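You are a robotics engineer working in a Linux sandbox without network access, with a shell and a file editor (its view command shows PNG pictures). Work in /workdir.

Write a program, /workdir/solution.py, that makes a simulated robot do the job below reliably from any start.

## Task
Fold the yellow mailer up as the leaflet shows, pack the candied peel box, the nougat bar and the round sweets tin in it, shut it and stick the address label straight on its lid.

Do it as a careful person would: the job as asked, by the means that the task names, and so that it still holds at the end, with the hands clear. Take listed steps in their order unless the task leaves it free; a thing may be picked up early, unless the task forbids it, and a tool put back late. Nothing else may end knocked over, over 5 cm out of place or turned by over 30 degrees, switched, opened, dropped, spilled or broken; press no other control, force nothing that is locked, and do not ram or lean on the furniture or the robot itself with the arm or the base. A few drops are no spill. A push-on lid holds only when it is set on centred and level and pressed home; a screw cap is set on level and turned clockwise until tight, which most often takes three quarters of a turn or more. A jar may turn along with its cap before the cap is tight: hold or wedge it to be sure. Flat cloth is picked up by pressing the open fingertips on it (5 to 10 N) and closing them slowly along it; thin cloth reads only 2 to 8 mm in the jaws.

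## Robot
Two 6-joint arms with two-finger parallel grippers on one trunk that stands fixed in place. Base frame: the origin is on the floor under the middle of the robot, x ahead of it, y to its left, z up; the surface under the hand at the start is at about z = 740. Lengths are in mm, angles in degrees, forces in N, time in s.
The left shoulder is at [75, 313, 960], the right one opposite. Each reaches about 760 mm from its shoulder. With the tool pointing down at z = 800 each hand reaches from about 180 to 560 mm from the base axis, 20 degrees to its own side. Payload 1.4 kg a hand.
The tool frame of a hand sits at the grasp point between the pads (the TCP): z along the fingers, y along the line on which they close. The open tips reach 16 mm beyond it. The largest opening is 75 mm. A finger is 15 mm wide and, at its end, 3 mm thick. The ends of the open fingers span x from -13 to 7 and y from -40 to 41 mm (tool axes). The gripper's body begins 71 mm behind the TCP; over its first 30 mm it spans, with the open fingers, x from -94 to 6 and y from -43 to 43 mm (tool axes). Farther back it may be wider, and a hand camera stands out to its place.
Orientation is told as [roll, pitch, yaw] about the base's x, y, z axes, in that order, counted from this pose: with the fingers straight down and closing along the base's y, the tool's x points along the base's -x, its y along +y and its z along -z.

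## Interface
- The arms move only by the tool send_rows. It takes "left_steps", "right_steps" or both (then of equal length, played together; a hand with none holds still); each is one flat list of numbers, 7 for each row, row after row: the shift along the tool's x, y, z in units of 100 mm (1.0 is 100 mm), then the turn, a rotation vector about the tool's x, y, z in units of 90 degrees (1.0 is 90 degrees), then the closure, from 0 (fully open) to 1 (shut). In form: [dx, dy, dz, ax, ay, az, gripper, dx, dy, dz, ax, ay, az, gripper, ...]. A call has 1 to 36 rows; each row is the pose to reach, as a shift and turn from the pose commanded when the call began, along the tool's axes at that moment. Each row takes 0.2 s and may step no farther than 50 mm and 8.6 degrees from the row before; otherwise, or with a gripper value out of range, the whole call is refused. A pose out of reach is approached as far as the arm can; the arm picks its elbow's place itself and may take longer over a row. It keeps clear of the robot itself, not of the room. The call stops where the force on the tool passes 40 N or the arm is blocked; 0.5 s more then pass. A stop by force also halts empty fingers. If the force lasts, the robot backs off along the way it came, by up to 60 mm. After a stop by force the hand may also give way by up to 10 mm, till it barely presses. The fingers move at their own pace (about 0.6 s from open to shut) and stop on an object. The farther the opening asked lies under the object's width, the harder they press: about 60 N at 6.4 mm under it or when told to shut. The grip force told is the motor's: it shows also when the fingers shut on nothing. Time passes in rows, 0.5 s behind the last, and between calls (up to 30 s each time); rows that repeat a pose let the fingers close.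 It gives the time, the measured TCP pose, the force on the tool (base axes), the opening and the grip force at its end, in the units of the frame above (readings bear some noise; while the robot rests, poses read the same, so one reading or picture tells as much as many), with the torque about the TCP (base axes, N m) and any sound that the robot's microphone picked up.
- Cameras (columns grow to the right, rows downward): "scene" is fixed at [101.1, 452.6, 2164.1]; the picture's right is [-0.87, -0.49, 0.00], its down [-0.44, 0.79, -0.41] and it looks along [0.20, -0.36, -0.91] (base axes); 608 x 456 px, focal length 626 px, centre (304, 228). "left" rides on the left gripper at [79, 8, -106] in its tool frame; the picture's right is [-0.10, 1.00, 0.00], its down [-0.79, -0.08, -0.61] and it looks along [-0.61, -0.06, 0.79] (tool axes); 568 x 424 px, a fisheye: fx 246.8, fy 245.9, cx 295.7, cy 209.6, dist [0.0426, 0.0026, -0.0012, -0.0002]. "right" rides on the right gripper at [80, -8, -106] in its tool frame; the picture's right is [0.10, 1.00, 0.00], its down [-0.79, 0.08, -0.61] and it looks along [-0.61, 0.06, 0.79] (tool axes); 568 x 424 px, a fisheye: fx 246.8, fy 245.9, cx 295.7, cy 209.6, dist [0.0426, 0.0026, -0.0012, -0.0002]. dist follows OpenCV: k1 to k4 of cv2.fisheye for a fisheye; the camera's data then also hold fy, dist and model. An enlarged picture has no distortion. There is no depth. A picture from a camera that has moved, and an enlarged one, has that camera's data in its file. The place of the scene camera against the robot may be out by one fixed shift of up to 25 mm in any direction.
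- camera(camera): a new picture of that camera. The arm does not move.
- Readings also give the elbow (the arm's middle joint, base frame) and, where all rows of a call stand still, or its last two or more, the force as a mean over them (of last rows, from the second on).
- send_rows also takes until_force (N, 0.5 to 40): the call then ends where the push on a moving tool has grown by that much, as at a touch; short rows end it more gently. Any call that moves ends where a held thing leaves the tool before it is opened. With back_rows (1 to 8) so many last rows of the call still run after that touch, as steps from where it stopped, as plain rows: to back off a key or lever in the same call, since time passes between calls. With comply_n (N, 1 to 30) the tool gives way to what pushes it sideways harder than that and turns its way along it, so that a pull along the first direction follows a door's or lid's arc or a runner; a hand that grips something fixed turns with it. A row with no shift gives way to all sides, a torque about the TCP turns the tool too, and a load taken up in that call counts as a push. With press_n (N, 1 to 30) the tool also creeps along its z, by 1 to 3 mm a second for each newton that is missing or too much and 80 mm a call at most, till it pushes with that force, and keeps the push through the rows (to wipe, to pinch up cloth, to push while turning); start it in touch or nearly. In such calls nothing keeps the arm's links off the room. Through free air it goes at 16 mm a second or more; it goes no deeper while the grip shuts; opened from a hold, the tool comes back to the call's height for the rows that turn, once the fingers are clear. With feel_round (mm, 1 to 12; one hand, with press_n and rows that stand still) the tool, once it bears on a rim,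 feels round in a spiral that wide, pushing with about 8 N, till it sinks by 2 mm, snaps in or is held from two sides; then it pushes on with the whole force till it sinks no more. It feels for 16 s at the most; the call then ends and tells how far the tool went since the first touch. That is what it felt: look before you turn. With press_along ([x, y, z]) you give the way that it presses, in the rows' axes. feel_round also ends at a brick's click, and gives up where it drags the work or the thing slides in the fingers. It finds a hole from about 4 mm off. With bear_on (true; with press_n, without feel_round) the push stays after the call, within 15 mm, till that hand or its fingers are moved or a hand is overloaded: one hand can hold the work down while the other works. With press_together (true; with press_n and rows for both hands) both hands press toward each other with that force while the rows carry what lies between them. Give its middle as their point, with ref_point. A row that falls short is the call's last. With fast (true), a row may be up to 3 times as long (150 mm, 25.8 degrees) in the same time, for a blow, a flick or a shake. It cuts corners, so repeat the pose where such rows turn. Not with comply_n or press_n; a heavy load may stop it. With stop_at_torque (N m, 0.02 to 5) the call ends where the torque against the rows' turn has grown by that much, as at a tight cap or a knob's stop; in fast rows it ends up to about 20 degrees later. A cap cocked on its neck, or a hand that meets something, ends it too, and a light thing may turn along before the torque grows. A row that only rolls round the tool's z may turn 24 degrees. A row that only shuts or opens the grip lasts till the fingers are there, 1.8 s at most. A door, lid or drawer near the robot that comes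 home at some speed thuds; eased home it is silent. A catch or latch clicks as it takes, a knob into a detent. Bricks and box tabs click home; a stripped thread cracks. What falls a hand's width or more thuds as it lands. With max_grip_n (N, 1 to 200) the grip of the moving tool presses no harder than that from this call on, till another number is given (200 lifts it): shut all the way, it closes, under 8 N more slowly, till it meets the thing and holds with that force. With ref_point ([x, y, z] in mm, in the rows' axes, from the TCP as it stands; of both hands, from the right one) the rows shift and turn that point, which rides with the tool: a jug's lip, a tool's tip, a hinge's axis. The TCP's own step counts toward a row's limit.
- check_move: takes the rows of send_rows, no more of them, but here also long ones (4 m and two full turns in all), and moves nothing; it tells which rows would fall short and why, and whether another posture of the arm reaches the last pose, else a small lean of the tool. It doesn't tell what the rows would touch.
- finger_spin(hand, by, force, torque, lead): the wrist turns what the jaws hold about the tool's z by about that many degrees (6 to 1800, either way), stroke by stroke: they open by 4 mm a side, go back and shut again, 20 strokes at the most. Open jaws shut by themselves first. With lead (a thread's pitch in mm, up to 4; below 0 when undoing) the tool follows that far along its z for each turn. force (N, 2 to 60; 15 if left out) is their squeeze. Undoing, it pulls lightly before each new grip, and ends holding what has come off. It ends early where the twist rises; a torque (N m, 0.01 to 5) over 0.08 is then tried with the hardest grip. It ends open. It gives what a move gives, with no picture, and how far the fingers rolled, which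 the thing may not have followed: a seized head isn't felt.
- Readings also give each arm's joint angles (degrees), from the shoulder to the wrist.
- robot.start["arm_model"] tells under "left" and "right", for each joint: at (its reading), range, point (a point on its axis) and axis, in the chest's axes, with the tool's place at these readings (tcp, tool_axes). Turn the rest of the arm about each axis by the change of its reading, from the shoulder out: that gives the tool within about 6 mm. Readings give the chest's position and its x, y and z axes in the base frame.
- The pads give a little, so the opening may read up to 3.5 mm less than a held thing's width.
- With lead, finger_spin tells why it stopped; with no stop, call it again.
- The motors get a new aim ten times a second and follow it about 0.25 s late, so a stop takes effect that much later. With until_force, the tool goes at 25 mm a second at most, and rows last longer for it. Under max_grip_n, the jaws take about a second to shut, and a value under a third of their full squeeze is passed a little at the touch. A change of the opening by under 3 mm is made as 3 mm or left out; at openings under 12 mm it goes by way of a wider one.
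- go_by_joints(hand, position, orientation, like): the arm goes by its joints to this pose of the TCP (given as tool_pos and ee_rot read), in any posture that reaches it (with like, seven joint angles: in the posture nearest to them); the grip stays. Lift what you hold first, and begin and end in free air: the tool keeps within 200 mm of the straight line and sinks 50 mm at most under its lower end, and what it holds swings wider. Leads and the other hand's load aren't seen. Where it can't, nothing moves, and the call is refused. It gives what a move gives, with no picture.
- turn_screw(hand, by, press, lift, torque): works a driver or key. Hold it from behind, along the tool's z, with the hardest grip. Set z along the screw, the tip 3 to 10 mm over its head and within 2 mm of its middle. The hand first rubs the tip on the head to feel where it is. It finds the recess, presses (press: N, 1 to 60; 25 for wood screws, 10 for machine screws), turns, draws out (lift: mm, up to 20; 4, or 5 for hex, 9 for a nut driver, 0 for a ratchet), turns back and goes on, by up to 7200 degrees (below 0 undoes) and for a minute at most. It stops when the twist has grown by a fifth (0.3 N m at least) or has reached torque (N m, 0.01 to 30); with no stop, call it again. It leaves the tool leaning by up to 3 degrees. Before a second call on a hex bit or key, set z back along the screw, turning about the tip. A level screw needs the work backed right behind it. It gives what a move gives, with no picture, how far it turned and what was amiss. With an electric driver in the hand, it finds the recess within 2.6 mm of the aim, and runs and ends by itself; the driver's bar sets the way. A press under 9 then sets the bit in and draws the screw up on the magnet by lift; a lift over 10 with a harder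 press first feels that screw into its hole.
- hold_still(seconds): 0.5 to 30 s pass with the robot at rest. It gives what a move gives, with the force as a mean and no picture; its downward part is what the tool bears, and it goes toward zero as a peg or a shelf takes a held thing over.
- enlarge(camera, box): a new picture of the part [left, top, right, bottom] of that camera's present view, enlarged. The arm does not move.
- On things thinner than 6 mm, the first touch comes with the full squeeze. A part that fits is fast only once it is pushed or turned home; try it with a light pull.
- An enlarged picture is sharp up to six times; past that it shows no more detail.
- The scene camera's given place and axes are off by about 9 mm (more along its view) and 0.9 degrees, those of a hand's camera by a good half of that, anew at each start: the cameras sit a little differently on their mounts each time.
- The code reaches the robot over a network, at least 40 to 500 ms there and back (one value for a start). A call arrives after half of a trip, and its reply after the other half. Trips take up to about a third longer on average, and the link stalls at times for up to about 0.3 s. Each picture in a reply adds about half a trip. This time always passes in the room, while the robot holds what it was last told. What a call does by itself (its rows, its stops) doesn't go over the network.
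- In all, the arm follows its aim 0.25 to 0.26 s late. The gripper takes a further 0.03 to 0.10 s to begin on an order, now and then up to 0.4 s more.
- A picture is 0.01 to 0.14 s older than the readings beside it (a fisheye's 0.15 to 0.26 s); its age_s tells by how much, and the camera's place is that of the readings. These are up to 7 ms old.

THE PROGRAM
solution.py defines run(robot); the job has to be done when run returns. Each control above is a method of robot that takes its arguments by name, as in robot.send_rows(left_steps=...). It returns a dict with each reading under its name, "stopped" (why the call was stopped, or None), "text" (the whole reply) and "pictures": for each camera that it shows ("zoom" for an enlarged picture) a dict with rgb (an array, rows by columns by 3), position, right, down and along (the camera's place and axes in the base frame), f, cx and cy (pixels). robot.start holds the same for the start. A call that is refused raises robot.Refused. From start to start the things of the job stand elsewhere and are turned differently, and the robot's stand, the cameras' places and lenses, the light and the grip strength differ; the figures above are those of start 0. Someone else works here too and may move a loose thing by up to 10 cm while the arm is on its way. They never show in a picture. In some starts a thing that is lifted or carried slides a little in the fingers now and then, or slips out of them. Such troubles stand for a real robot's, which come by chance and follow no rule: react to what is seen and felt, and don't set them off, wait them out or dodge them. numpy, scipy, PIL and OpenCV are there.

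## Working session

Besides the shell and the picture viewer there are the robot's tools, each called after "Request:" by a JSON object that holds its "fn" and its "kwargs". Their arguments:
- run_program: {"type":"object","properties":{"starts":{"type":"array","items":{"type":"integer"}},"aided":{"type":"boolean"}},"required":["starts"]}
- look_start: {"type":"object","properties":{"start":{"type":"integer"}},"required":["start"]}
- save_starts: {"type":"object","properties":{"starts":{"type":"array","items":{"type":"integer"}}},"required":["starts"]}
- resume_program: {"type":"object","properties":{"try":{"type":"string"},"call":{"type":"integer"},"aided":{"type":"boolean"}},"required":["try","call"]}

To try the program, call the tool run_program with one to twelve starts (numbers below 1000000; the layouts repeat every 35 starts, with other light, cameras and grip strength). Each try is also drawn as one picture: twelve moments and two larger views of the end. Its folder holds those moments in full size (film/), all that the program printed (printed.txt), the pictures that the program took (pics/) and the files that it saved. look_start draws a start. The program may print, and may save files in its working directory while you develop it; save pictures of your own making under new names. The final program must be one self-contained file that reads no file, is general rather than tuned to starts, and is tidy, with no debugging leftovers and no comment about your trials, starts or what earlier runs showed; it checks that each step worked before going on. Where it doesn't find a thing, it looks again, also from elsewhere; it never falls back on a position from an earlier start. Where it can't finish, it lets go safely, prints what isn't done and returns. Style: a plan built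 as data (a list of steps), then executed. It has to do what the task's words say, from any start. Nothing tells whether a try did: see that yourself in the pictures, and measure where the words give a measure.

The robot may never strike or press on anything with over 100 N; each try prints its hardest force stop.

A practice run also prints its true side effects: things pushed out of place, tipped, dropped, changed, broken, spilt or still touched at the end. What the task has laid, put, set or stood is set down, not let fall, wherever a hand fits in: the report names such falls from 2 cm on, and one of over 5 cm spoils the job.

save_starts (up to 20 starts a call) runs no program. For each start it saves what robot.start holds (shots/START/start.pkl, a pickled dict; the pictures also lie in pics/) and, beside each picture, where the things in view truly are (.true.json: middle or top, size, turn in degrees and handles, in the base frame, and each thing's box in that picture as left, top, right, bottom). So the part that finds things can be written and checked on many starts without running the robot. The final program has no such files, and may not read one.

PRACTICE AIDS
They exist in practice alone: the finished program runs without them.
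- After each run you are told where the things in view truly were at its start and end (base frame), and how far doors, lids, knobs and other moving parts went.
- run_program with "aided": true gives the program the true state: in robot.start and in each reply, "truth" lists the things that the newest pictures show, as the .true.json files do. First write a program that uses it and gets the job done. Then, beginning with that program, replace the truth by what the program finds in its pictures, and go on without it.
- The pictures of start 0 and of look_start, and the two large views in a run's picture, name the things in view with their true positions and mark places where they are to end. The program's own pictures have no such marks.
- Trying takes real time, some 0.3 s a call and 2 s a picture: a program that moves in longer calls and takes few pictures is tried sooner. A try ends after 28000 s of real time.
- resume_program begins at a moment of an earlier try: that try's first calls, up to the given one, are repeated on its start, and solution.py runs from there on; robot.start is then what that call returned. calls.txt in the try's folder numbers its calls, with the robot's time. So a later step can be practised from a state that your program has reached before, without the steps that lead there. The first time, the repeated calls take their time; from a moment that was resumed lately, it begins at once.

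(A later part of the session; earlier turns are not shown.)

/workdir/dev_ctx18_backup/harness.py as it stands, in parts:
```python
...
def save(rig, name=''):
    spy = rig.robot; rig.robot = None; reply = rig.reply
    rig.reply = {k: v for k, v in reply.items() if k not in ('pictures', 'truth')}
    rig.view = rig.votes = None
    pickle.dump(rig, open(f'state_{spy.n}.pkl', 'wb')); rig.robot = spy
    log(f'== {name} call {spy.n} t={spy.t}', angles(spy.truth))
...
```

Request:
{"fn": "run_program", "kwargs": {"starts": [32,33,34,230,231,232,233,234,235,236,237,238]}}

```text
start 32: the program ran to its end; ended at 1222 s after 582 calls; force stops 0; side effects: none; picture: runs/097_start32/film.png
truly, at the start (base frame, mm): yellow mailer middle [369.0, -49.0, 741.0], turned -71.0 degrees; candied peel box middle [373.0, 372.0, 757.0], turned 21.0 degrees; yellow mailer inside top [372.0, -48.0, 743.0], turned -71.0 degrees; nougat bar middle [340.0, 445.0, 757.0], turned 28.0 degrees; round sweets tin middle [406.0, 299.0, 757.0], turned 25.0 degrees; address label middle [401.0, -418.0, 815.0], turned -62.0 degrees; yellow mailer front wall middle [283.0, -78.0, 741.0], turned to 0.0 degrees (shut 90.0, open 0.0); yellow mailer left front ear middle [249.0, 25.0, 741.0], turned to -0.0 degrees (shut 90.0, open 0.0); yellow mailer left outer wall middle [329.0, 69.0, 741.0], turned to -0.0 degrees (shut 90.0, open 0.0); yellow mailer left wall top middle [316.0, 107.0, 741.0], turned to 0.0 degrees (shut 90.0, open 0.0); yellow mailer right front ear middle [319.0, -181.0, 741.0], turned to -0.0 degrees (shut 90.0, open 0.0); yellow mailer left inner wall middle [304.0, 144.0, 741.0], turned to 0.0 degrees (shut 90.0, open 0.0); order board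 middle [373.0, 372.0, 744.0], turned 25.0 degrees; yellow mailer back wall middle [455.0, -21.0, 741.0], turned to -0.0 degrees (shut 90.0, open 0.0); yellow mailer right outer wall middle [408.0, -168.0, 741.0], turned to -0.0 degrees (shut 90.0, open 0.0); yellow mailer left back ear middle [418.0, 82.0, 741.0], turned to 0.0 degrees (shut 90.0, open 0.0)
truly, at the end (base frame, mm): yellow mailer middle [413.0, 11.0, 741.0], turned -68.0 degrees; nougat bar middle [411.0, 6.0, 768.0], turned -68.0 degrees; address label middle [422.0, -6.0, 814.0], turned -68.0 degrees; order board middle [374.0, 372.0, 744.0], turned 25.0 degrees; label feeder middle [439.0, -398.0, 777.0], turned -62.0 degrees; yellow mailer left wall top middle [381.0, 89.0, 815.0], turned to 88.7 degrees (shut 90.0, open 0.0); yellow mailer left outer wall middle [379.0, 93.0, 778.0], turned to 89.6 degrees (shut 90.0, open 0.0)
truly, parts that move: yellow mailer front wall turns from 90 (shut) to 0 (open) degrees: 0 at the start, 0 to 139.4 on the way, 89.3 at the end; yellow mailer left front ear turns from 90 (shut) to 0 (open) degrees: -0 at the start, -6.7 to 172 on the way, 89.9 at the end; yellow mailer left outer wall turns from 90 (shut) to 0 (open) degrees: -0 at the start, -0 to 91.2 on the way, 89.6 at the end; yellow mailer left wall top turns from 90 (shut) to 0 (open) degrees: 0 at the start, -0.4 to 90.2 on the way, 88.7 at the end; yellow mailer right front ear turns from 90 (shut) to 0 (open) degrees: -0 at the start, -6.7 to 163.2 on the way, 89.7 at the end; yellow mailer left inner wall turns from 90 (shut) to 0 (open) degrees: 0 at the start, 0 to 126.6 on the way, 90.8 at the end; yellow mailer back wall turns from 90 (shut) to 0 (open) degrees: -0 at the start, -0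 to 140.2 on the way, 91 at the end; yellow mailer right outer wall turns from 90 (shut) to 0 (open) degrees: -0 at the start, -0.3 to 90.4 on the way, 89.6 at the end
The mailer is folded, packed, shut and labelled.

start 33: the program ran to its end; ended at 1145 s after 565 calls; force stops 0; side effects: none; picture: runs/097_start33/film.png
truly, at the start (base frame, mm): yellow mailer middle [436.0, -112.0, 741.0], turned -74.0 degrees; candied peel box middle [426.0, 273.0, 757.0], turned -105.0 degrees; yellow mailer inside top [439.0, -111.0, 743.0], turned -74.0 degrees; nougat bar middle [504.0, 258.0, 757.0], turned -98.0 degrees; round sweets tin middle [347.0, 288.0, 757.0], turned -101.0 degrees; address label middle [395.0, -483.0, 815.0], turned -83.0 degrees; label feeder middle [437.0, -478.0, 777.0], turned -83.0 degrees; yellow mailer left inner wall middle [379.0, 84.0, 741.0], turned to 0.0 degrees (shut 90.0, open 0.0); yellow mailer left wall top middle [390.0, 46.0, 741.0], turned to 0.0 degrees (shut 90.0, open 0.0); yellow mailer left outer wall middle [401.0, 8.0, 741.0], turned to -0.0 degrees (shut 90.0, open 0.0); yellow mailer left front ear middle [320.0, -32.0, 741.0], turned to -0.0 degrees (shut 90.0, open 0.0); yellow mailer left back ear middle [491.0, 17.0, 741.0], turned to 0.0 degrees (shut 90.0, open 0.0); order board middle [426.0, 273.0, 744.0], turned -101.0 degrees; yellow mailer front wall middle [349.0, -137.0, 741.0], turned to 0.0 degrees (shut 90.0, open 0.0); yellow mailer right inner wall middle [492.0, -308.0, 741.0], turned to 0.0 degrees (shut 90.0, open 0.0); yellow mailer left lid wing middle [579.0, 38.0, 741.0], turned to 0.0 degrees (shut 90.0, open 0.0)
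truly, at the end (base frame, mm): nougat bar middle [406.0, 3.0, 768.0], turned -65.0 degrees; address label middle [420.0, -6.0, 814.0], turned -66.0 degrees; label feeder middle [437.0, -478.0, 777.0], turned -83.0 degrees; order board middle [426.0, 273.0, 744.0], turned -101.0 degrees; yellow mailer left wall top middle [377.0, 88.0, 815.0], turned to 89.1 degrees (shut 90.0, open 0.0); yellow mailer left outer wall middle [375.0, 91.0, 778.0], turned to 89.6 degrees (shut 90.0, open 0.0)
truly, parts that move: yellow mailer left inner wall turns from 90 (shut) to 0 (open) degrees: 0 at the start, 0 to 111.7 on the way, 90.4 at the end; yellow mailer left wall top turns from 90 (shut) to 0 (open) degrees: 0 at the start, -0.4 to 90.8 on the way, 89.1 at the end; yellow mailer left outer wall turns from 90 (shut) to 0 (open) degrees: -0 at the start, -0 to 91.2 on the way, 89.6 at the end; yellow mailer left front ear turns from 90 (shut) to 0 (open) degrees: -0 at the start, -4.7 to 158.4 on the way, 89.5 at the end; yellow mailer left back ear turns from 90 (shut) to 0 (open) degrees: 0 at the start, -8.4 to 154.3 on the way, 89.5 at the end; yellow mailer front wall turns from 90 (shut) to 0 (open) degrees: 0 at the start, 0 to 138.2 on the way, 89.3 at the end; yellow mailer right inner wall turns from 90 (shut) to 0 (open) degrees: 0 at the start, 0 to 131 on the way, 91.5 at the end; yellow mailer left lid wing turns from 90 (shut) to 0 (open) degrees: 0 at the start, 0 to 155.7 on the way, 91.5 at the end
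The mailer is folded, packed, shut and labelled.

start 34: the program ran to its end; ended at 1249 s after 557 calls; force stops 0; side effects: none; picture: runs/097_start34/film.png
truly, at the start (base frame, mm): yellow mailer middle [439.0, 94.0, 741.0], turned -117.0 degrees; candied peel box middle [436.0, 445.0, 757.0], turned 85.0 degrees; yellow mailer inside top [443.0, 92.0, 743.0], turned -117.0 degrees; nougat bar middle [357.0, 447.0, 757.0], turned 92.0 degrees; round sweets tin middle [516.0, 443.0, 757.0], turned 89.0 degrees; address label middle [465.0, -307.0, 815.0], turned -91.0 degrees; label feeder middle [508.0, -307.0, 777.0], turned -91.0 degrees; yellow mailer right inner wall middle [346.0, -88.0, 741.0], turned to 0.0 degrees (shut 90.0, open 0.0); order board middle [436.0, 445.0, 744.0], turned 89.0 degrees; yellow mailer right wall top middle [364.0, -53.0, 741.0], turned to 0.0 degrees (shut 90.0, open 0.0); yellow mailer right outer wall middle [382.0, -17.0, 741.0], turned to -0.0 degrees (shut 90.0, open 0.0); yellow mailer right back ear middle [469.0, -44.0, 741.0], turned to 0.0 degrees (shut 90.0, open 0.0); yellow mailer right lid wing middle [551.0, -81.0, 741.0], turned to 0.0 degrees (shut 90.0, open 0.0); yellow mailer left front ear middle [410.0, 231.0, 741.0], turned to -0.0 degrees (shut 90.0, open 0.0)
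truly, at the end (base frame, mm): address label middle [414.0, 2.0, 814.0], turned -91.0 degrees; order board middle [437.0, 445.0, 744.0], turned 89.0 degrees; label feeder middle [508.0, -307.0, 777.0], turned -91.0 degrees; yellow mailer left wall top middle [412.0, 106.0, 815.0], turned to 89.6 degrees (shut 90.0, open 0.0)
truly, parts that move: yellow mailer right inner wall turns from 90 (shut) to 0 (open) degrees: 0 at the start, 0 to 131.5 on the way, 90.2 at the end; yellow mailer right wall top turns from 90 (shut) to 0 (open) degrees: 0 at the start, -0.4 to 90.2 on the way, 89.3 at the end; yellow mailer right outer wall turns from 90 (shut) to 0 (open) degrees: -0 at the start, -0 to 90.4 on the way, 89.6 at the end; yellow mailer right back ear turns from 90 (shut) to 0 (open) degrees: 0 at the start, -7.6 to 159.5 on the way, 89.5 at the end; yellow mailer right lid wing turns from 90 (shut) to 0 (open) degrees: 0 at the start, 0 to 154.2 on the way, 91 at the end; yellow mailer left front ear turns from 90 (shut) to 0 (open) degrees: -0 at the start, -6.3 to 164.6 on the way, 89.5 at the end; yellow mailer left inner wall turns from 90 (shut) to 0 (open) degrees: 0 at the start, 0 to 125.1 on the way, 89.9 at the end; yellow mailer front wall turns from 90 (shut) to 0 (open) degrees: 0 at the start, 0 to 139.2 on the way, 89.3 at the end
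The mailer is folded, packed, shut and labelled.

start 230: the program ran to its end; ended at 1192 s after 592 calls; force stops 0; side effects: none; picture: runs/097_start230/film.png
truly, at the start (base frame, mm): yellow mailer middle [312.0, -59.0, 741.0], turned -64.0 degrees; candied peel box middle [374.0, 352.0, 757.0], turned -165.0 degrees; yellow mailer inside top [315.0, -57.0, 743.0], turned -64.0 degrees; nougat bar middle [401.0, 276.0, 757.0], turned -158.0 degrees; round sweets tin middle [348.0, 427.0, 757.0], turned -161.0 degrees; address label middle [364.0, -375.0, 815.0], turned -100.0 degrees; yellow mailer front wall middle [231.0, -99.0, 741.0], turned to 0.0 degrees (shut 90.0, open 0.0); yellow mailer left front ear middle [183.0, -1.0, 741.0], turned to -0.0 degrees (shut 90.0, open 0.0); yellow mailer left outer wall middle [256.0, 53.0, 741.0], turned to -0.0 degrees (shut 90.0, open 0.0); yellow mailer back wall middle [393.0, -18.0, 741.0], turned to -0.0 degrees (shut 90.0, open 0.0); yellow mailer left wall top middle [238.0, 89.0, 741.0], turned to 0.0 degrees (shut 90.0, open 0.0); yellow mailer left back ear middle [343.0, 78.0, 741.0], turned to 0.0 degrees (shut 90.0, open 0.0); yellow mailer right front ear middle [280.0, -196.0, 741.0], turned to -0.0 degrees (shut 90.0, open 0.0); yellow mailer right outer wall middle [367.0, -171.0, 741.0], turned to -0.0 degrees (shut 90.0, open 0.0); order board middle [374.0, 352.0, 744.0], turned -161.0 degrees; yellow mailer left inner wall middle [221.0, 124.0, 741.0], turned to 0.0 degrees (shut 90.0, open 0.0)
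truly, at the end (base frame, mm): address label middle [389.0, -10.0, 814.0], turned -91.0 degrees; label feeder middle [407.0, -383.0, 777.0], turned -100.0 degrees; order board middle [375.0, 352.0, 744.0], turned -161.0 degrees; yellow mailer left wall top middle [390.0, 93.0, 815.0], turned to 88.6 degrees (shut 90.0, open 0.0); yellow mailer left front ear middle [360.0, 93.0, 777.0], turned to 89.5 degrees (shut 90.0, open 0.0); yellow mailer left outer wall middle [390.0, 96.0, 778.0], turned to 89.6 degrees (shut 90.0, open 0.0)
truly, parts that move: yellow mailer front wall turns from 90 (shut) to 0 (open) degrees: 0 at the start, 0 to 139.2 on the way, 89.3 at the end; yellow mailer left front ear turns from 90 (shut) to 0 (open) degrees: -0 at the start, -6.3 to 161.5 on the way, 89.5 at the end; yellow mailer left outer wall turns from 90 (shut) to 0 (open) degrees: -0 at the start, -0 to 90.9 on the way, 89.6 at the end; yellow mailer back wall turns from 90 (shut) to 0 (open) degrees: -0 at the start, -0 to 139.2 on the way, 91 at the end; yellow mailer left wall top turns from 90 (shut) to 0 (open) degrees: 0 at the start, -0.3 to 91 on the way, 88.6 at the end; yellow mailer left back ear turns from 90 (shut) to 0 (open) degrees: 0 at the start, -6.6 to 150.2 on the way, 89.5 at the end; yellow mailer right front ear turns from 90 (shut) to 0 (open) degrees: -0 at the start, -6.3 to 163.4 on the way, 89.5 at the end; yellow mailer right outer wall turns from 90 (shut) to 0 (open) degrees: -0 at the start, -0.1 to 90.4 on the way, 89.6 at the end
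The mailer is folded, packed, shut and labelled.

start 231: the program ran to its end; ended at 1140 s after 565 calls; force stops 0; side effects: none; picture: runs/097_start231/film.png
truly, at the start (base frame, mm): yellow mailer middle [463.0, 64.0, 741.0], turned -70.0 degrees; candied peel box middle [491.0, 449.0, 757.0], turned 56.0 degrees; yellow mailer inside top [467.0, 65.0, 743.0], turned -70.0 degrees; nougat bar middle [422.0, 490.0, 757.0], turned 63.0 degrees; round sweets tin middle [560.0, 409.0, 757.0], turned 60.0 degrees; address label middle [539.0, -321.0, 815.0], turned -89.0 degrees; yellow mailer front wall middle [379.0, 33.0, 741.0], turned to 0.0 degrees (shut 90.0, open 0.0); yellow mailer left front ear middle [342.0, 135.0, 741.0], turned to -0.0 degrees (shut 90.0, open 0.0); yellow mailer right front ear middle [418.0, -69.0, 741.0], turned to -0.0 degrees (shut 90.0, open 0.0); yellow mailer left outer wall middle [420.0, 181.0, 741.0], turned to -0.0 degrees (shut 90.0, open 0.0); yellow mailer right outer wall middle [507.0, -53.0, 741.0], turned to -0.0 degrees (shut 90.0, open 0.0); yellow mailer left wall top middle [406.0, 218.0, 741.0], turned to 0.0 degrees (shut 90.0, open 0.0); yellow mailer right wall top middle [521.0, -91.0, 741.0], turned to 0.0 degrees (shut 90.0, open 0.0); yellow mailer left inner wall middle [392.0, 255.0, 741.0], turned to 0.0 degrees (shut 90.0, open 0.0); yellow mailer right inner wall middle [534.0, -127.0, 741.0], turned to 0.0 degrees (shut 90.0, open 0.0); yellow mailer back wall middle [548.0, 95.0, 741.0], turned to -0.0 degrees (shut 90.0, open 0.0)
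truly, at the end (base frame, mm): yellow mailer middle [398.0, 18.0, 741.0], turned -89.0 degrees; nougat bar middle [390.0, 20.0, 768.0], turned -89.0 degrees; address label middle [401.0, 0.0, 814.0], turned -88.0 degrees; order board middle [491.0, 449.0, 744.0], turned 60.0 degrees; label feeder middle [582.0, -321.0, 777.0], turned -89.0 degrees; yellow mailer left wall top middle [397.0, 103.0, 815.0], turned to 89.5 degrees (shut 90.0, open 0.0)
truly, parts that move: yellow mailer front wall turns from 90 (shut) to 0 (open) degrees: 0 at the start, 0 to 139.9 on the way, 89.3 at the end; yellow mailer left front ear turns from 90 (shut) to 0 (open) degrees: -0 at the start, -6.9 to 163.8 on the way, 89.5 at the end; yellow mailer right front ear turns from 90 (shut) to 0 (open) degrees: -0 at the start, -6.9 to 162.5 on the way, 89.5 at the end; yellow mailer left outer wall turns from 90 (shut) to 0 (open) degrees: -0 at the start, -0 to 90.6 on the way, 89.6 at the end; yellow mailer right outer wall turns from 90 (shut) to 0 (open) degrees: -0 at the start, -0.1 to 90.4 on the way, 89.6 at the end; yellow mailer left wall top turns from 90 (shut) to 0 (open) degrees: 0 at the start, -0.6 to 91.9 on the way, 89.5 at the end; yellow mailer right wall top turns from 90 (shut) to 0 (open) degrees: 0 at the start, -0.4 to 89.6 on the way, 89.4 at the end; yellow mailer left inner wall turns from 90 (shut) to 0 (open) degrees: 0 at the start, 0 to 125.6 on the way, 90 at the end
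The mailer is folded, packed, shut and labelled.

start 232: the program ran to its end; ended at 1202 s after 613 calls; force stops 0; side effects: none; picture: runs/097_start232/film.png
truly, at the start (base frame, mm): yellow mailer middle [470.0, -90.0, 741.0], turned -101.0 degrees; candied peel box middle [519.0, 311.0, 757.0], turned 70.0 degrees; yellow mailer inside top [473.0, -91.0, 743.0], turned -101.0 degrees; nougat bar middle [442.0, 334.0, 757.0], turned 77.0 degrees; round sweets tin middle [595.0, 289.0, 757.0], turned 74.0 degrees; address label middle [528.0, -420.0, 815.0], turned -92.0 degrees; yellow mailer left front ear middle [403.0, 34.0, 741.0], turned to -0.0 degrees (shut 90.0, open 0.0); yellow mailer right front ear middle [361.0, -180.0, 741.0], turned to -0.0 degrees (shut 90.0, open 0.0); yellow mailer front wall middle [381.0, -73.0, 741.0], turned to 0.0 degrees (shut 90.0, open 0.0); yellow mailer left inner wall middle [509.0, 110.0, 741.0], turned to 0.0 degrees (shut 90.0, open 0.0); yellow mailer left wall top middle [501.0, 72.0, 741.0], turned to 0.0 degrees (shut 90.0, open 0.0); yellow mailer left outer wall middle [493.0, 33.0, 741.0], turned to -0.0 degrees (shut 90.0, open 0.0); yellow mailer right outer wall middle [446.0, -213.0, 741.0], turned to -0.0 degrees (shut 90.0, open 0.0); yellow mailer right wall top middle [438.0, -252.0, 741.0], turned to 0.0 degrees (shut 90.0, open 0.0); yellow mailer right inner wall middle [430.0, -290.0, 741.0], turned to 0.0 degrees (shut 90.0, open 0.0); order board middle [519.0, 311.0, 744.0], turned 74.0 degrees
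truly, at the end (base frame, mm): yellow mailer middle [398.0, 26.0, 741.0], turned -93.0 degrees; nougat bar middle [393.0, 28.0, 768.0], turned -94.0 degrees; address label middle [404.0, 9.0, 814.0], turned -95.0 degrees; order board middle [519.0, 311.0, 744.0], turned 74.0 degrees; label feeder middle [571.0, -421.0, 777.0], turned -92.0 degrees; yellow mailer left wall top middle [403.0, 111.0, 815.0], turned to 88.1 degrees (shut 90.0, open 0.0); yellow mailer left outer wall middle [403.0, 114.0, 778.0], turned to 89.6 degrees (shut 90.0, open 0.0); yellow mailer left inner wall middle [402.0, 107.0, 779.0], turned to 91.3 degrees (shut 90.0, open 0.0); yellow mailer left lid wing middle [404.0, 103.0, 785.0], turned to 90.1 degrees (shut 90.0, open 0.0)
truly, parts that move: yellow mailer left front ear turns from 90 (shut) to 0 (open) degrees: -0 at the start, -5.5 to 167.9 on the way, 89.5 at the end; yellow mailer right front ear turns from 90 (shut) to 0 (open) degrees: -0 at the start, -5.5 to 163.6 on the way, 89.6 at the end; yellow mailer front wall turns from 90 (shut) to 0 (open) degrees: 0 at the start, 0 to 138.7 on the way, 89.3 at the end; yellow mailer left inner wall turns from 90 (shut) to 0 (open) degrees: 0 at the start, 0 to 126.1 on the way, 91.3 at the end; yellow mailer left wall top turns from 90 (shut) to 0 (open) degrees: 0 at the start, -0.3 to 90.2 on the way, 88.1 at the end; yellow mailer left outer wall turns from 90 (shut) to 0 (open) degrees: -0 at the start, -0 to 91.2 on the way, 89.6 at the end; yellow mailer right outer wall turns from 90 (shut) to 0 (open) degrees: -0 at the start, -0 to 90.4 on the way, 89.6 at the end; yellow mailer right wall top turns from 90 (shut) to 0 (open) degrees: 0 at the start, -0.6 to 90 on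 the way, 89.7 at the end
The mailer is folded, packed, shut and labelled.

start 233: the program ran to its end; ended at 1136 s after 567 calls; force stops 0; side effects: none; picture: runs/097_start233/film.png
truly, at the start (base frame, mm): yellow mailer middle [362.0, 164.0, 741.0], turned -73.0 degrees; candied peel box middle [422.0, 529.0, 757.0], turned 56.0 degrees; yellow mailer inside top [366.0, 165.0, 743.0], turned -73.0 degrees; nougat bar middle [353.0, 569.0, 757.0], turned 63.0 degrees; round sweets tin middle [491.0, 489.0, 757.0], turned 60.0 degrees; address label middle [382.0, -271.0, 815.0], turned -76.0 degrees; label feeder middle [424.0, -261.0, 777.0], turned -76.0 degrees; yellow mailer left inner wall middle [301.0, 359.0, 741.0], turned to 0.0 degrees (shut 90.0, open 0.0); order board middle [422.0, 529.0, 744.0], turned 60.0 degrees; yellow mailer left wall top middle [313.0, 321.0, 741.0], turned to 0.0 degrees (shut 90.0, open 0.0); yellow mailer left outer wall middle [325.0, 283.0, 741.0], turned to -0.0 degrees (shut 90.0, open 0.0); yellow mailer left back ear middle [414.0, 295.0, 741.0], turned to 0.0 degrees (shut 90.0, open 0.0); yellow mailer left front ear middle [245.0, 241.0, 741.0], turned to -0.0 degrees (shut 90.0, open 0.0); yellow mailer left lid wing middle [502.0, 317.0, 741.0], turned to 0.0 degrees (shut 90.0, open 0.0); yellow mailer back wall middle [449.0, 191.0, 741.0], turned to -0.0 degrees (shut 90.0, open 0.0); yellow mailer lid middle [533.0, 218.0, 741.0], turned to -0.0 degrees (shut 90.0, open 0.0)
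truly, at the end (base frame, mm): nougat bar middle [395.0, 23.0, 768.0], turned -66.0 degrees; address label middle [410.0, 9.0, 814.0], turned -65.0 degrees; order board middle [422.0, 529.0, 744.0], turned 60.0 degrees; label feeder middle [424.0, -261.0, 777.0], turned -76.0 degrees; yellow mailer left wall top middle [366.0, 102.0, 815.0], turned to 88.7 degrees (shut 90.0, open 0.0); yellow mailer left outer wall middle [365.0, 105.0, 778.0], turned to 89.6 degrees (shut 90.0, open 0.0); yellow mailer left inner wall middle [368.0, 98.0, 779.0], turned to 90.7 degrees (shut 90.0, open 0.0); yellow mailer left lid wing middle [371.0, 96.0, 785.0], turned to 89.2 degrees (shut 90.0, open 0.0)
truly, parts that move: yellow mailer left inner wall turns from 90 (shut) to 0 (open) degrees: 0 at the start, 0 to 124.1 on the way, 90.7 at the end; yellow mailer left wall top turns from 90 (shut) to 0 (open) degrees: 0 at the start, -0.6 to 90.6 on the way, 88.7 at the end; yellow mailer left outer wall turns from 90 (shut) to 0 (open) degrees: -0 at the start, -0 to 90.4 on the way, 89.6 at the end; yellow mailer left back ear turns from 90 (shut) to 0 (open) degrees: 0 at the start, -7.7 to 144.9 on the way, 89.5 at the end; yellow mailer left front ear turns from 90 (shut) to 0 (open) degrees: -0 at the start, -5.3 to 170.7 on the way, 89.9 at the end; yellow mailer left lid wing turns from 90 (shut) to 0 (open) degrees: 0 at the start, 0 to 148.5 on the way, 89.2 at the end; yellow mailer back wall turns from 90 (shut) to 0 (open) degrees: -0 at the start, -0 to 140 on the way, 91 at the end; yellow mailer lid turns from 90 (shut) to 0 (open) degrees: -0 at the start, -5.7 to 91.5 on the way, 91.5 at the end
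The mailer is folded, packed, shut and labelled.

start 234: the program ran to its end; ended at 1261 s after 610 calls; force stops 0; side effects: none; picture: runs/097_start234/film.png
truly, at the start (base frame, mm): yellow mailer middle [415.0, -22.0, 741.0], turned -100.0 degrees; candied peel box middle [518.0, 396.0, 757.0], turned -22.0 degrees; yellow mailer inside top [419.0, -23.0, 743.0], turned -100.0 degrees; nougat bar middle [543.0, 473.0, 757.0], turned -15.0 degrees; round sweets tin middle [494.0, 320.0, 757.0], turned -18.0 degrees; address label middle [360.0, -373.0, 815.0], turned -69.0 degrees; label feeder middle [400.0, -358.0, 777.0], turned -69.0 degrees; yellow mailer right inner wall middle [381.0, -223.0, 741.0], turned to 0.0 degrees (shut 90.0, open 0.0); yellow mailer right wall top middle [387.0, -185.0, 741.0], turned to 0.0 degrees (shut 90.0, open 0.0); yellow mailer right outer wall middle [394.0, -145.0, 741.0], turned to -0.0 degrees (shut 90.0, open 0.0); yellow mailer right front ear middle [309.0, -114.0, 741.0], turned to -0.0 degrees (shut 90.0, open 0.0); order board middle [518.0, 396.0, 744.0], turned -18.0 degrees; yellow mailer right back ear middle [485.0, -145.0, 741.0], turned to 0.0 degrees (shut 90.0, open 0.0); yellow mailer right lid wing middle [574.0, -155.0, 741.0], turned to 0.0 degrees (shut 90.0, open 0.0)
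truly, at the end (base frame, mm): nougat bar middle [434.0, 31.0, 768.0], turned -64.0 degrees; address label middle [444.0, 10.0, 814.0], turned -63.0 degrees; label feeder middle [400.0, -358.0, 777.0], turned -69.0 degrees; order board middle [519.0, 397.0, 744.0], turned -18.0 degrees; yellow mailer left wall top middle [396.0, 102.0, 815.0], turned to 88.4 degrees (shut 90.0, open 0.0)
truly, parts that move: yellow mailer right inner wall turns from 90 (shut) to 0 (open) degrees: 0 at the start, 0 to 131.4 on the way, 90.3 at the end; yellow mailer right wall top turns from 90 (shut) to 0 (open) degrees: 0 at the start, -0.3 to 89.7 on the way, 89.2 at the end; yellow mailer right outer wall turns from 90 (shut) to 0 (open) degrees: -0 at the start, -0.2 to 90.4 on the way, 89.6 at the end; yellow mailer right front ear turns from 90 (shut) to 0 (open) degrees: -0 at the start, -6.7 to 163.2 on the way, 89.7 at the end; yellow mailer right back ear turns from 90 (shut) to 0 (open) degrees: 0 at the start, -5.5 to 164 on the way, 89.5 at the end; yellow mailer right lid wing turns from 90 (shut) to 0 (open) degrees: 0 at the start, 0 to 146.2 on the way, 89.2 at the end; yellow mailer left inner wall turns from 90 (shut) to 0 (open) degrees: 0 at the start, 0 to 124.3 on the way, 91 at the end; yellow mailer left outer wall turns from 90 (shut) to 0 (open) degrees: -0 at the start, -0 to 90.4 on the way, 89.6 at the end
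The mailer is folded, packed, shut and labelled.

start 235: the program ran to its end; ended at 1127 s after 560 calls; force stops 0; side effects: none; picture: runs/097_start235/film.png
truly, at the start (base frame, mm): yellow mailer middle [331.0, 108.0, 741.0], turned -107.0 degrees; candied peel box middle [380.0, 434.0, 757.0], turned 76.0 degrees; yellow mailer inside top [335.0, 107.0, 743.0], turned -107.0 degrees; nougat bar middle [302.0, 447.0, 757.0], turned 83.0 degrees; round sweets tin middle [459.0, 420.0, 757.0], turned 80.0 degrees; address label middle [321.0, -322.0, 815.0], turned -104.0 degrees; yellow mailer right outer wall middle [294.0, -12.0, 741.0], turned to -0.0 degrees (shut 90.0, open 0.0); yellow mailer right front ear middle [214.0, 30.0, 741.0], turned to -0.0 degrees (shut 90.0, open 0.0); yellow mailer right wall top middle [283.0, -50.0, 741.0], turned to 0.0 degrees (shut 90.0, open 0.0); yellow mailer right inner wall middle [271.0, -87.0, 741.0], turned to 0.0 degrees (shut 90.0, open 0.0); yellow mailer front wall middle [244.0, 134.0, 741.0], turned to 0.0 degrees (shut 90.0, open 0.0); yellow mailer right back ear middle [384.0, -22.0, 741.0], turned to 0.0 degrees (shut 90.0, open 0.0); yellow mailer back wall middle [417.0, 81.0, 741.0], turned to -0.0 degrees (shut 90.0, open 0.0); yellow mailer left front ear middle [277.0, 238.0, 741.0], turned to -0.0 degrees (shut 90.0, open 0.0); yellow mailer left wall top middle [379.0, 266.0, 741.0], turned to 0.0 degrees (shut 90.0, open 0.0); yellow mailer left inner wall middle [390.0, 303.0, 741.0], turned to 0.0 degrees (shut 90.0, open 0.0)
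truly, at the end (base frame, mm): yellow mailer middle [404.0, 22.0, 741.0], turned -81.0 degrees; nougat bar middle [402.0, 23.0, 768.0], turned -81.0 degrees; address label middle [410.0, 2.0, 814.0], turned -81.0 degrees; order board middle [381.0, 434.0, 744.0], turned 80.0 degrees; label feeder middle [362.0, -332.0, 777.0], turned -104.0 degrees; yellow mailer left wall top middle [390.0, 106.0, 815.0], turned to 90.1 degrees (shut 90.0, open 0.0); yellow mailer left front ear middle [360.0, 101.0, 777.0], turned to 89.7 degrees (shut 90.0, open 0.0); yellow mailer left outer wall middle [390.0, 110.0, 778.0], turned to 89.6 degrees (shut 90.0, open 0.0); yellow mailer left inner wall middle [391.0, 103.0, 779.0], turned to 89.3 degrees (shut 90.0, open 0.0); yellow mailer left lid wing middle [393.0, 99.0, 785.0], turned to 89.2 degrees (shut 90.0, open 0.0)
truly, parts that move: yellow mailer right outer wall turns from 90 (shut) to 0 (open) degrees: -0 at the start, -0 to 90.4 on the way, 89.6 at the end; yellow mailer right front ear turns from 90 (shut) to 0 (open) degrees: -0 at the start, -4.3 to 162.4 on the way, 89.6 at the end; yellow mailer right wall top turns from 90 (shut) to 0 (open) degrees: 0 at the start, -0.4 to 91.2 on the way, 90 at the end; yellow mailer right inner wall turns from 90 (shut) to 0 (open) degrees: 0 at the start, 0 to 134.2 on the way, 89.5 at the end; yellow mailer front wall turns from 90 (shut) to 0 (open) degrees: 0 at the start, 0 to 137.9 on the way, 89.3 at the end; yellow mailer right back ear turns from 90 (shut) to 0 (open) degrees: 0 at the start, -10.3 to 154.6 on the way, 89.5 at the end; yellow mailer back wall turns from 90 (shut) to 0 (open) degrees: -0 at the start, -0 to 141.2 on the way, 91 at the end; yellow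 mailer left front ear turns from 90 (shut) to 0 (open) degrees: -0 at the start, -4.3 to 166.3 on the way, 89.7 at the end
The mailer is folded, packed, shut and labelled.

start 236: the program ran to its end; ended at 1207 s after 554 calls; force stops 0; side effects: none; picture: runs/097_start236/film.png
truly, at the start (base frame, mm): yellow mailer middle [436.0, -42.0, 741.0], turned -85.0 degrees; candied peel box middle [450.0, 369.0, 757.0], turned 126.0 degrees; yellow mailer inside top [440.0, -41.0, 743.0], turned -85.0 degrees; nougat bar middle [389.0, 318.0, 757.0], turned 133.0 degrees; round sweets tin middle [511.0, 421.0, 757.0], turned 130.0 degrees; address label middle [434.0, -393.0, 815.0], turned -92.0 degrees; label feeder middle [477.0, -395.0, 777.0], turned -92.0 degrees; yellow mailer right inner wall middle [452.0, -245.0, 741.0], turned to 0.0 degrees (shut 90.0, open 0.0); order board middle [450.0, 369.0, 744.0], turned 130.0 degrees; yellow mailer right wall top middle [449.0, -206.0, 741.0], turned to 0.0 degrees (shut 90.0, open 0.0); yellow mailer right front ear middle [356.0, -158.0, 741.0], turned to -0.0 degrees (shut 90.0, open 0.0); yellow mailer right outer wall middle [446.0, -166.0, 741.0], turned to -0.0 degrees (shut 90.0, open 0.0)
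truly, at the end (base frame, mm): yellow mailer middle [392.0, 16.0, 741.0], turned -89.0 degrees; nougat bar middle [382.0, 22.0, 768.0], turned 90.0 degrees; address label middle [396.0, -3.0, 814.0], turned -89.0 degrees; label feeder middle [477.0, -395.0, 777.0], turned -92.0 degrees; order board middle [450.0, 369.0, 744.0], turned 130.0 degrees; yellow mailer left wall top middle [391.0, 101.0, 815.0], turned to 88.6 degrees (shut 90.0, open 0.0); yellow mailer left front ear middle [361.0, 100.0, 777.0], turned to 89.5 degrees (shut 90.0, open 0.0); yellow mailer left outer wall middle [391.0, 104.0, 778.0], turned to 89.6 degrees (shut 90.0, open 0.0)
truly, parts that move: yellow mailer right inner wall turns from 90 (shut) to 0 (open) degrees: 0 at the start, 0 to 132.4 on the way, 89.7 at the end; yellow mailer right wall top turns from 90 (shut) to 0 (open) degrees: 0 at the start, -0.4 to 90 on the way, 89.8 at the end; yellow mailer right front ear turns from 90 (shut) to 0 (open) degrees: -0 at the start, -5.7 to 162.2 on the way, 89.6 at the end; yellow mailer right outer wall turns from 90 (shut) to 0 (open) degrees: -0 at the start, -0 to 90.4 on the way, 89.6 at the end; yellow mailer left inner wall turns from 90 (shut) to 0 (open) degrees: 0 at the start, 0 to 126.4 on the way, 90.9 at the end; yellow mailer left outer wall turns from 90 (shut) to 0 (open) degrees: -0 at the start, -0 to 90.4 on the way, 89.6 at the end; yellow mailer left front ear turns from 90 (shut) to 0 (open) degrees: -0 at the start, -5.7 to 164.3 on the way, 89.5 at the end; yellow mailer left wall top turns from 90 (shut) to 0 (open) degrees: 0 at the start, -0.4 to 90.7 on the way, 88.6 at the end
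The mailer is folded, packed, shut and labelled.

start 237: the program ran to its end; ended at 1151 s after 561 calls; force stops 0; side effects: none; picture: runs/097_start237/film.png
truly, at the start (base frame, mm): yellow mailer middle [453.0, 24.0, 741.0], turned -59.0 degrees; candied peel box middle [426.0, 418.0, 757.0], turned 124.0 degrees; yellow mailer inside top [456.0, 26.0, 743.0], turned -59.0 degrees; nougat bar middle [364.0, 368.0, 757.0], turned 131.0 degrees; round sweets tin middle [489.0, 467.0, 757.0], turned 128.0 degrees; address label middle [361.0, -387.0, 815.0], turned -73.0 degrees; yellow mailer front wall middle [376.0, -23.0, 741.0], turned to 0.0 degrees (shut 90.0, open 0.0); yellow mailer left front ear middle [320.0, 71.0, 741.0], turned to -0.0 degrees (shut 90.0, open 0.0); yellow mailer left inner wall middle [347.0, 198.0, 741.0], turned to 0.0 degrees (shut 90.0, open 0.0); yellow mailer left wall top middle [368.0, 165.0, 741.0], turned to 0.0 degrees (shut 90.0, open 0.0); yellow mailer right front ear middle [433.0, -116.0, 741.0], turned to -0.0 degrees (shut 90.0, open 0.0); yellow mailer left outer wall middle [388.0, 131.0, 741.0], turned to -0.0 degrees (shut 90.0, open 0.0); yellow mailer left back ear middle [473.0, 163.0, 741.0], turned to 0.0 degrees (shut 90.0, open 0.0); order board middle [426.0, 418.0, 744.0], turned 128.0 degrees; yellow mailer right outer wall middle [517.0, -83.0, 741.0], turned to -0.0 degrees (shut 90.0, open 0.0); yellow mailer left lid wing middle [552.0, 205.0, 741.0], turned to 0.0 degrees (shut 90.0, open 0.0)
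truly, at the end (base frame, mm): yellow mailer middle [416.0, 13.0, 741.0], turned -65.0 degrees; nougat bar middle [405.0, 20.0, 768.0], turned 116.0 degrees; address label middle [421.0, -1.0, 814.0], turned -64.0 degrees; label feeder middle [403.0, -375.0, 777.0], turned -73.0 degrees; order board middle [427.0, 418.0, 744.0], turned 128.0 degrees; yellow mailer left wall top middle [379.0, 90.0, 815.0], turned to 86.8 degrees (shut 90.0, open 0.0); yellow mailer left outer wall middle [378.0, 93.0, 778.0], turned to 89.6 degrees (shut 90.0, open 0.0)
truly, parts that move: yellow mailer front wall turns from 90 (shut) to 0 (open) degrees: 0 at the start, 0 to 139.8 on the way, 89.3 at the end; yellow mailer left front ear turns from 90 (shut) to 0 (open) degrees: -0 at the start, -6.8 to 165.1 on the way, 89.7 at the end; yellow mailer left inner wall turns from 90 (shut) to 0 (open) degrees: 0 at the start, 0 to 125.4 on the way, 92.6 at the end; yellow mailer left wall top turns from 90 (shut) to 0 (open) degrees: 0 at the start, -0.4 to 89 on the way, 86.8 at the end; yellow mailer right front ear turns from 90 (shut) to 0 (open) degrees: -0 at the start, -6.8 to 163.2 on the way, 89.6 at the end; yellow mailer left outer wall turns from 90 (shut) to 0 (open) degrees: -0 at the start, -0 to 90.3 on the way, 89.6 at the end; yellow mailer left back ear turns from 90 (shut) to 0 (open) degrees: 0 at the start, -7.6 to 149.4 on the way, 89.5 at the end; yellow mailer right outer wall turns from 90 (shut) to 0 (open) degrees: -0 at the start, -0 to 90.4 on the way, 89.6 at the end
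The mailer is folded, packed, shut and labelled.

start 238: the program ran to its end; ended at 1417 s after 585 calls; force stops 0; side effects: none; picture: runs/097_start238/film.png
truly, at the start (base frame, mm): yellow mailer middle [323.0, 4.0, 741.0], turned -80.0 degrees; candied peel box middle [435.0, 417.0, 757.0], turned -11.0 degrees; yellow mailer inside top [327.0, 4.0, 743.0], turned -80.0 degrees; nougat bar middle [445.0, 496.0, 757.0], turned -4.0 degrees; round sweets tin middle [425.0, 338.0, 757.0], turned -7.0 degrees; address label middle [386.0, -367.0, 815.0], turned -65.0 degrees; yellow mailer front wall middle [234.0, -13.0, 741.0], turned to 0.0 degrees (shut 90.0, open 0.0); yellow mailer right front ear middle [255.0, -120.0, 741.0], turned to -0.0 degrees (shut 90.0, open 0.0); yellow mailer right outer wall middle [345.0, -119.0, 741.0], turned to -0.0 degrees (shut 90.0, open 0.0); yellow mailer left inner wall middle [286.0, 204.0, 741.0], turned to 0.0 degrees (shut 90.0, open 0.0); yellow mailer left front ear middle [216.0, 95.0, 741.0], turned to -0.0 degrees (shut 90.0, open 0.0); yellow mailer left wall top middle [293.0, 166.0, 741.0], turned to 0.0 degrees (shut 90.0, open 0.0); yellow mailer back wall middle [412.0, 20.0, 741.0], turned to -0.0 degrees (shut 90.0, open 0.0); yellow mailer right wall top middle [352.0, -159.0, 741.0], turned to 0.0 degrees (shut 90.0, open 0.0); yellow mailer left outer wall middle [300.0, 127.0, 741.0], turned to -0.0 degrees (shut 90.0, open 0.0); yellow mailer right back ear middle [430.0, -88.0, 741.0], turned to 0.0 degrees (shut 90.0, open 0.0)
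truly, at the end (base frame, mm): yellow mailer middle [426.0, 24.0, 741.0], turned -65.0 degrees; nougat bar middle [415.0, 22.0, 768.0], turned -65.0 degrees; address label middle [440.0, 10.0, 814.0], turned -65.0 degrees; label feeder middle [425.0, -349.0, 777.0], turned -65.0 degrees; order board middle [435.0, 417.0, 744.0], turned -7.0 degrees; yellow mailer left wall top middle [390.0, 101.0, 815.0], turned to 87.7 degrees (shut 90.0, open 0.0); blue t-shirt middle [641.0, -351.0, 776.0], its own corners (two of the hem, then the upper outer ends) [[562.0, -355.0, 745.0], [634.0, -347.0, 745.0], [690.0, -449.0, 745.0], [586.0, -274.0, 745.0]], the middle of its top edge [725.0, -374.0, 749.0], 20% lying open; t-shirt basket middle [638.0, -360.0, 775.0], turned -90.0 degrees
truly, parts that move: yellow mailer front wall turns from 90 (shut) to 0 (open) degrees: 0 at the start, 0 to 139.6 on the way, 89.3 at the end; yellow mailer right front ear turns from 90 (shut) to 0 (open) degrees: -0 at the start, -6.7 to 163.3 on the way, 89.6 at the end; yellow mailer right outer wall turns from 90 (shut) to 0 (open) degrees: -0 at the start, -0 to 90.4 on the way, 89.6 at the end; yellow mailer left inner wall turns from 90 (shut) to 0 (open) degrees: 0 at the start, 0 to 127.5 on the way, 91.7 at the end; yellow mailer left front ear turns from 90 (shut) to 0 (open) degrees: -0 at the start, -6.7 to 165.6 on the way, 89.7 at the end; yellow mailer left wall top turns from 90 (shut) to 0 (open) degrees: 0 at the start, -0.4 to 90 on the way, 87.7 at the end; yellow mailer back wall turns from 90 (shut) to 0 (open) degrees: -0 at the start, -0 to 140.3 on the way, 91 at the end; yellow mailer right wall top turns from 90 (shut) to 0 (open) degrees: 0 at the start, -0.3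 to 90.3 on the way, 89 at the end
The mailer is folded, packed, shut and labelled.
```

```bash
cd /workdir && ls runs/097_start32 runs/097_start32/film; ls runs/097_start32/pics | grep png | tail -70 | tr '\n' ' '; echo; tail -5 runs/097_start32/calls.txt
```

```text
runs/097_start32:
calls.txt
film
film.png
pics
printed.txt
solution.py

runs/097_start32/film:
00_0s.png
01_36s.png
02_87s.png
03_126s.png
04_177s.png
05_280s.png
06_408s.png
07_641s.png
08_751s.png
09_880s.png
10_1087s.png
11_1222s.png
068_scene.png 069_zoom.png 083_zoom.png 104_zoom.png 105_zoom.png 116_zoom.png 133_zoom.png 134_zoom.png 153_zoom.png 154_zoom.png 165_zoom.png 183_zoom.png 187_zoom.png 199_zoom.png 209_zoom.png 225_zoom.png 246_zoom.png 247_zoom.png 260_zoom.png 261_zoom.png 272_zoom.png 301_zoom.png 306_zoom.png 318_zoom.png 319_zoom.png 333_zoom.png 334_zoom.png 372_zoom.png 374_zoom.png 375_zoom.png 379_left.png 386_left.png 392_zoom.png 403_zoom.png 404_zoom.png 406_zoom.png 407_zoom.png 413_left.png 416_left.png 422_zoom.png 435_zoom.png 436_zoom.png 438_zoom.png 439_zoom.png 444_left.png 447_left.png 453_zoom.png 465_zoom.png 466_zoom.png 486_zoom.png 498_zoom.png 509_zoom.png 523_zoom.png 528_zoom.png 561_zoom.png 562_zoom.png 564_zoom.png 565_zoom.png 567_zoom.png 568_zoom.png 576_zoom.png 577_zoom.png 582_right.png 597_zoom.png 615_zoom.png 616_zoom.png 617_zoom.png 638_zoom.png 639_zoom.png 640_zoom.png 
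578 1217.0 s send_rows
579 1220.3 s send_rows
580 1220.5 s enlarge
581 1221.0 s enlarge
582 1221.4 s enlarge
```

View /workdir/runs/097_start32/film.png

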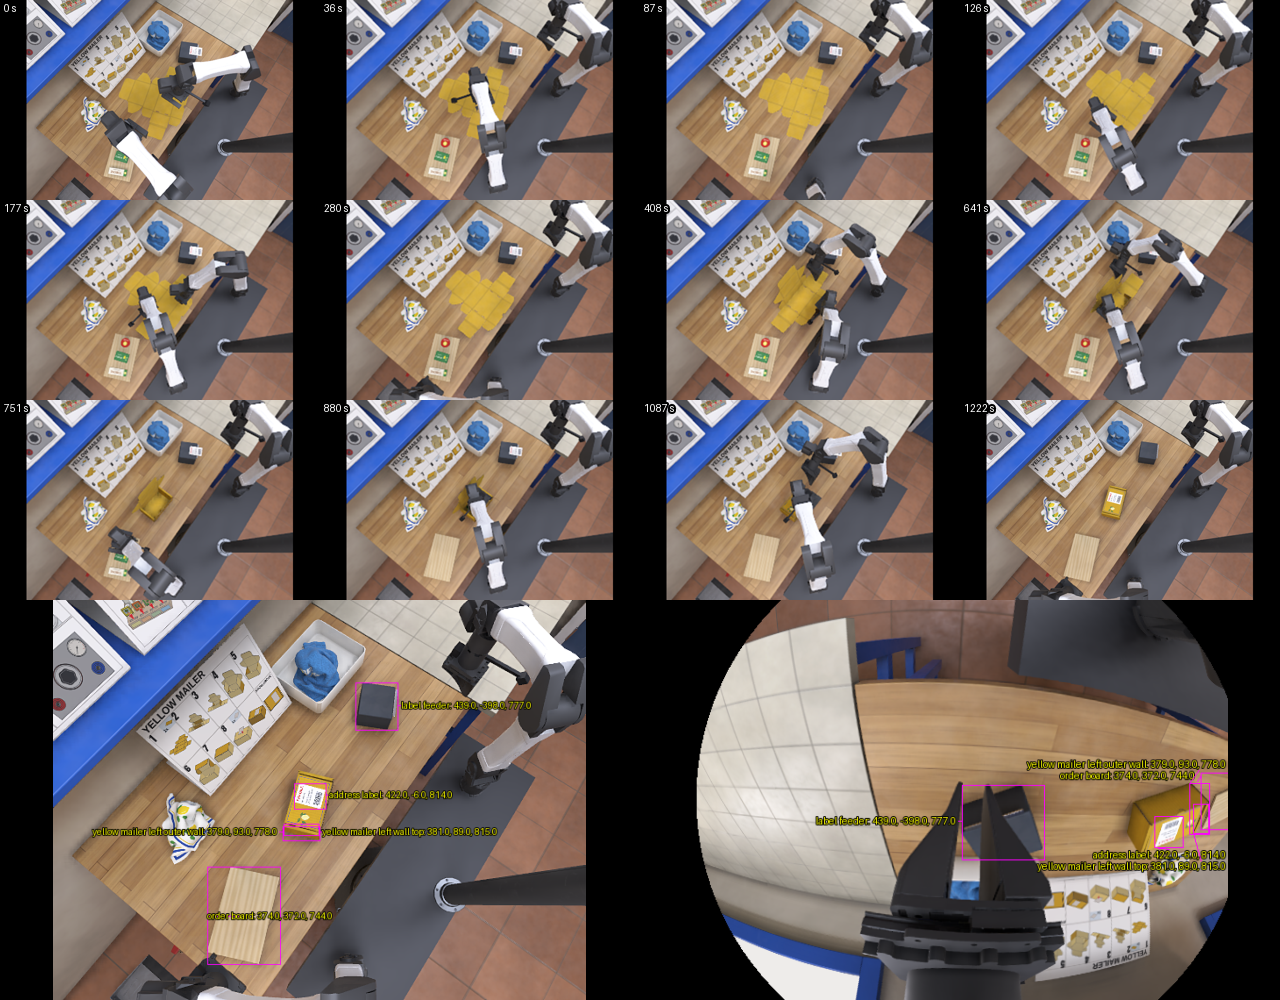

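```bash
cd /workdir && cat > /tmp/cs.py <<'EOF'
import glob,os,sys
from PIL import Image,ImageDraw
runs=sorted(glob.glob('runs/%s_start*'%sys.argv[1]),key=lambda r:int(r.split('start')[1]))
W=330
for tag in ('packed','end'):
    S=Image.new('RGB',(4*W,((len(runs)+3)//4)*W))
    for i,r in enumerate(runs):
        ps=sorted(glob.glob(r+'/pics/*.png'),key=lambda p:int(os.path.basename(p).split('_')[0]))
        if tag=='end': p=ps[-1]
        else:
            lefts=[k for k,p in enumerate(ps) if p.endswith('_left.png') and k>30 and k<len(ps)-14]
            p=ps[lefts[-1]+3]
            print(r,len(lefts),'hover looks')
        im=Image.open(p); im.thumbnail((W,W)); S.paste(im,(i%4*W,i//4*W))
        ImageDraw.Draw(S).text((i%4*W+4,i//4*W+4),r.split('start')[1],fill='white')
    S.save('pics/%s.png'%tag)
EOF
python3 /tmp/cs.py 097
```

```text
runs/097_start32 6 hover looks
runs/097_start33 6 hover looks
runs/097_start34 6 hover looks
runs/097_start230 6 hover looks
runs/097_start231 6 hover looks
runs/097_start232 8 hover looks
runs/097_start233 6 hover looks
runs/097_start234 6 hover looks
runs/097_start235 6 hover looks
runs/097_start236 6 hover looks
runs/097_start237 6 hover looks
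runs/097_start238 6 hover looks
```

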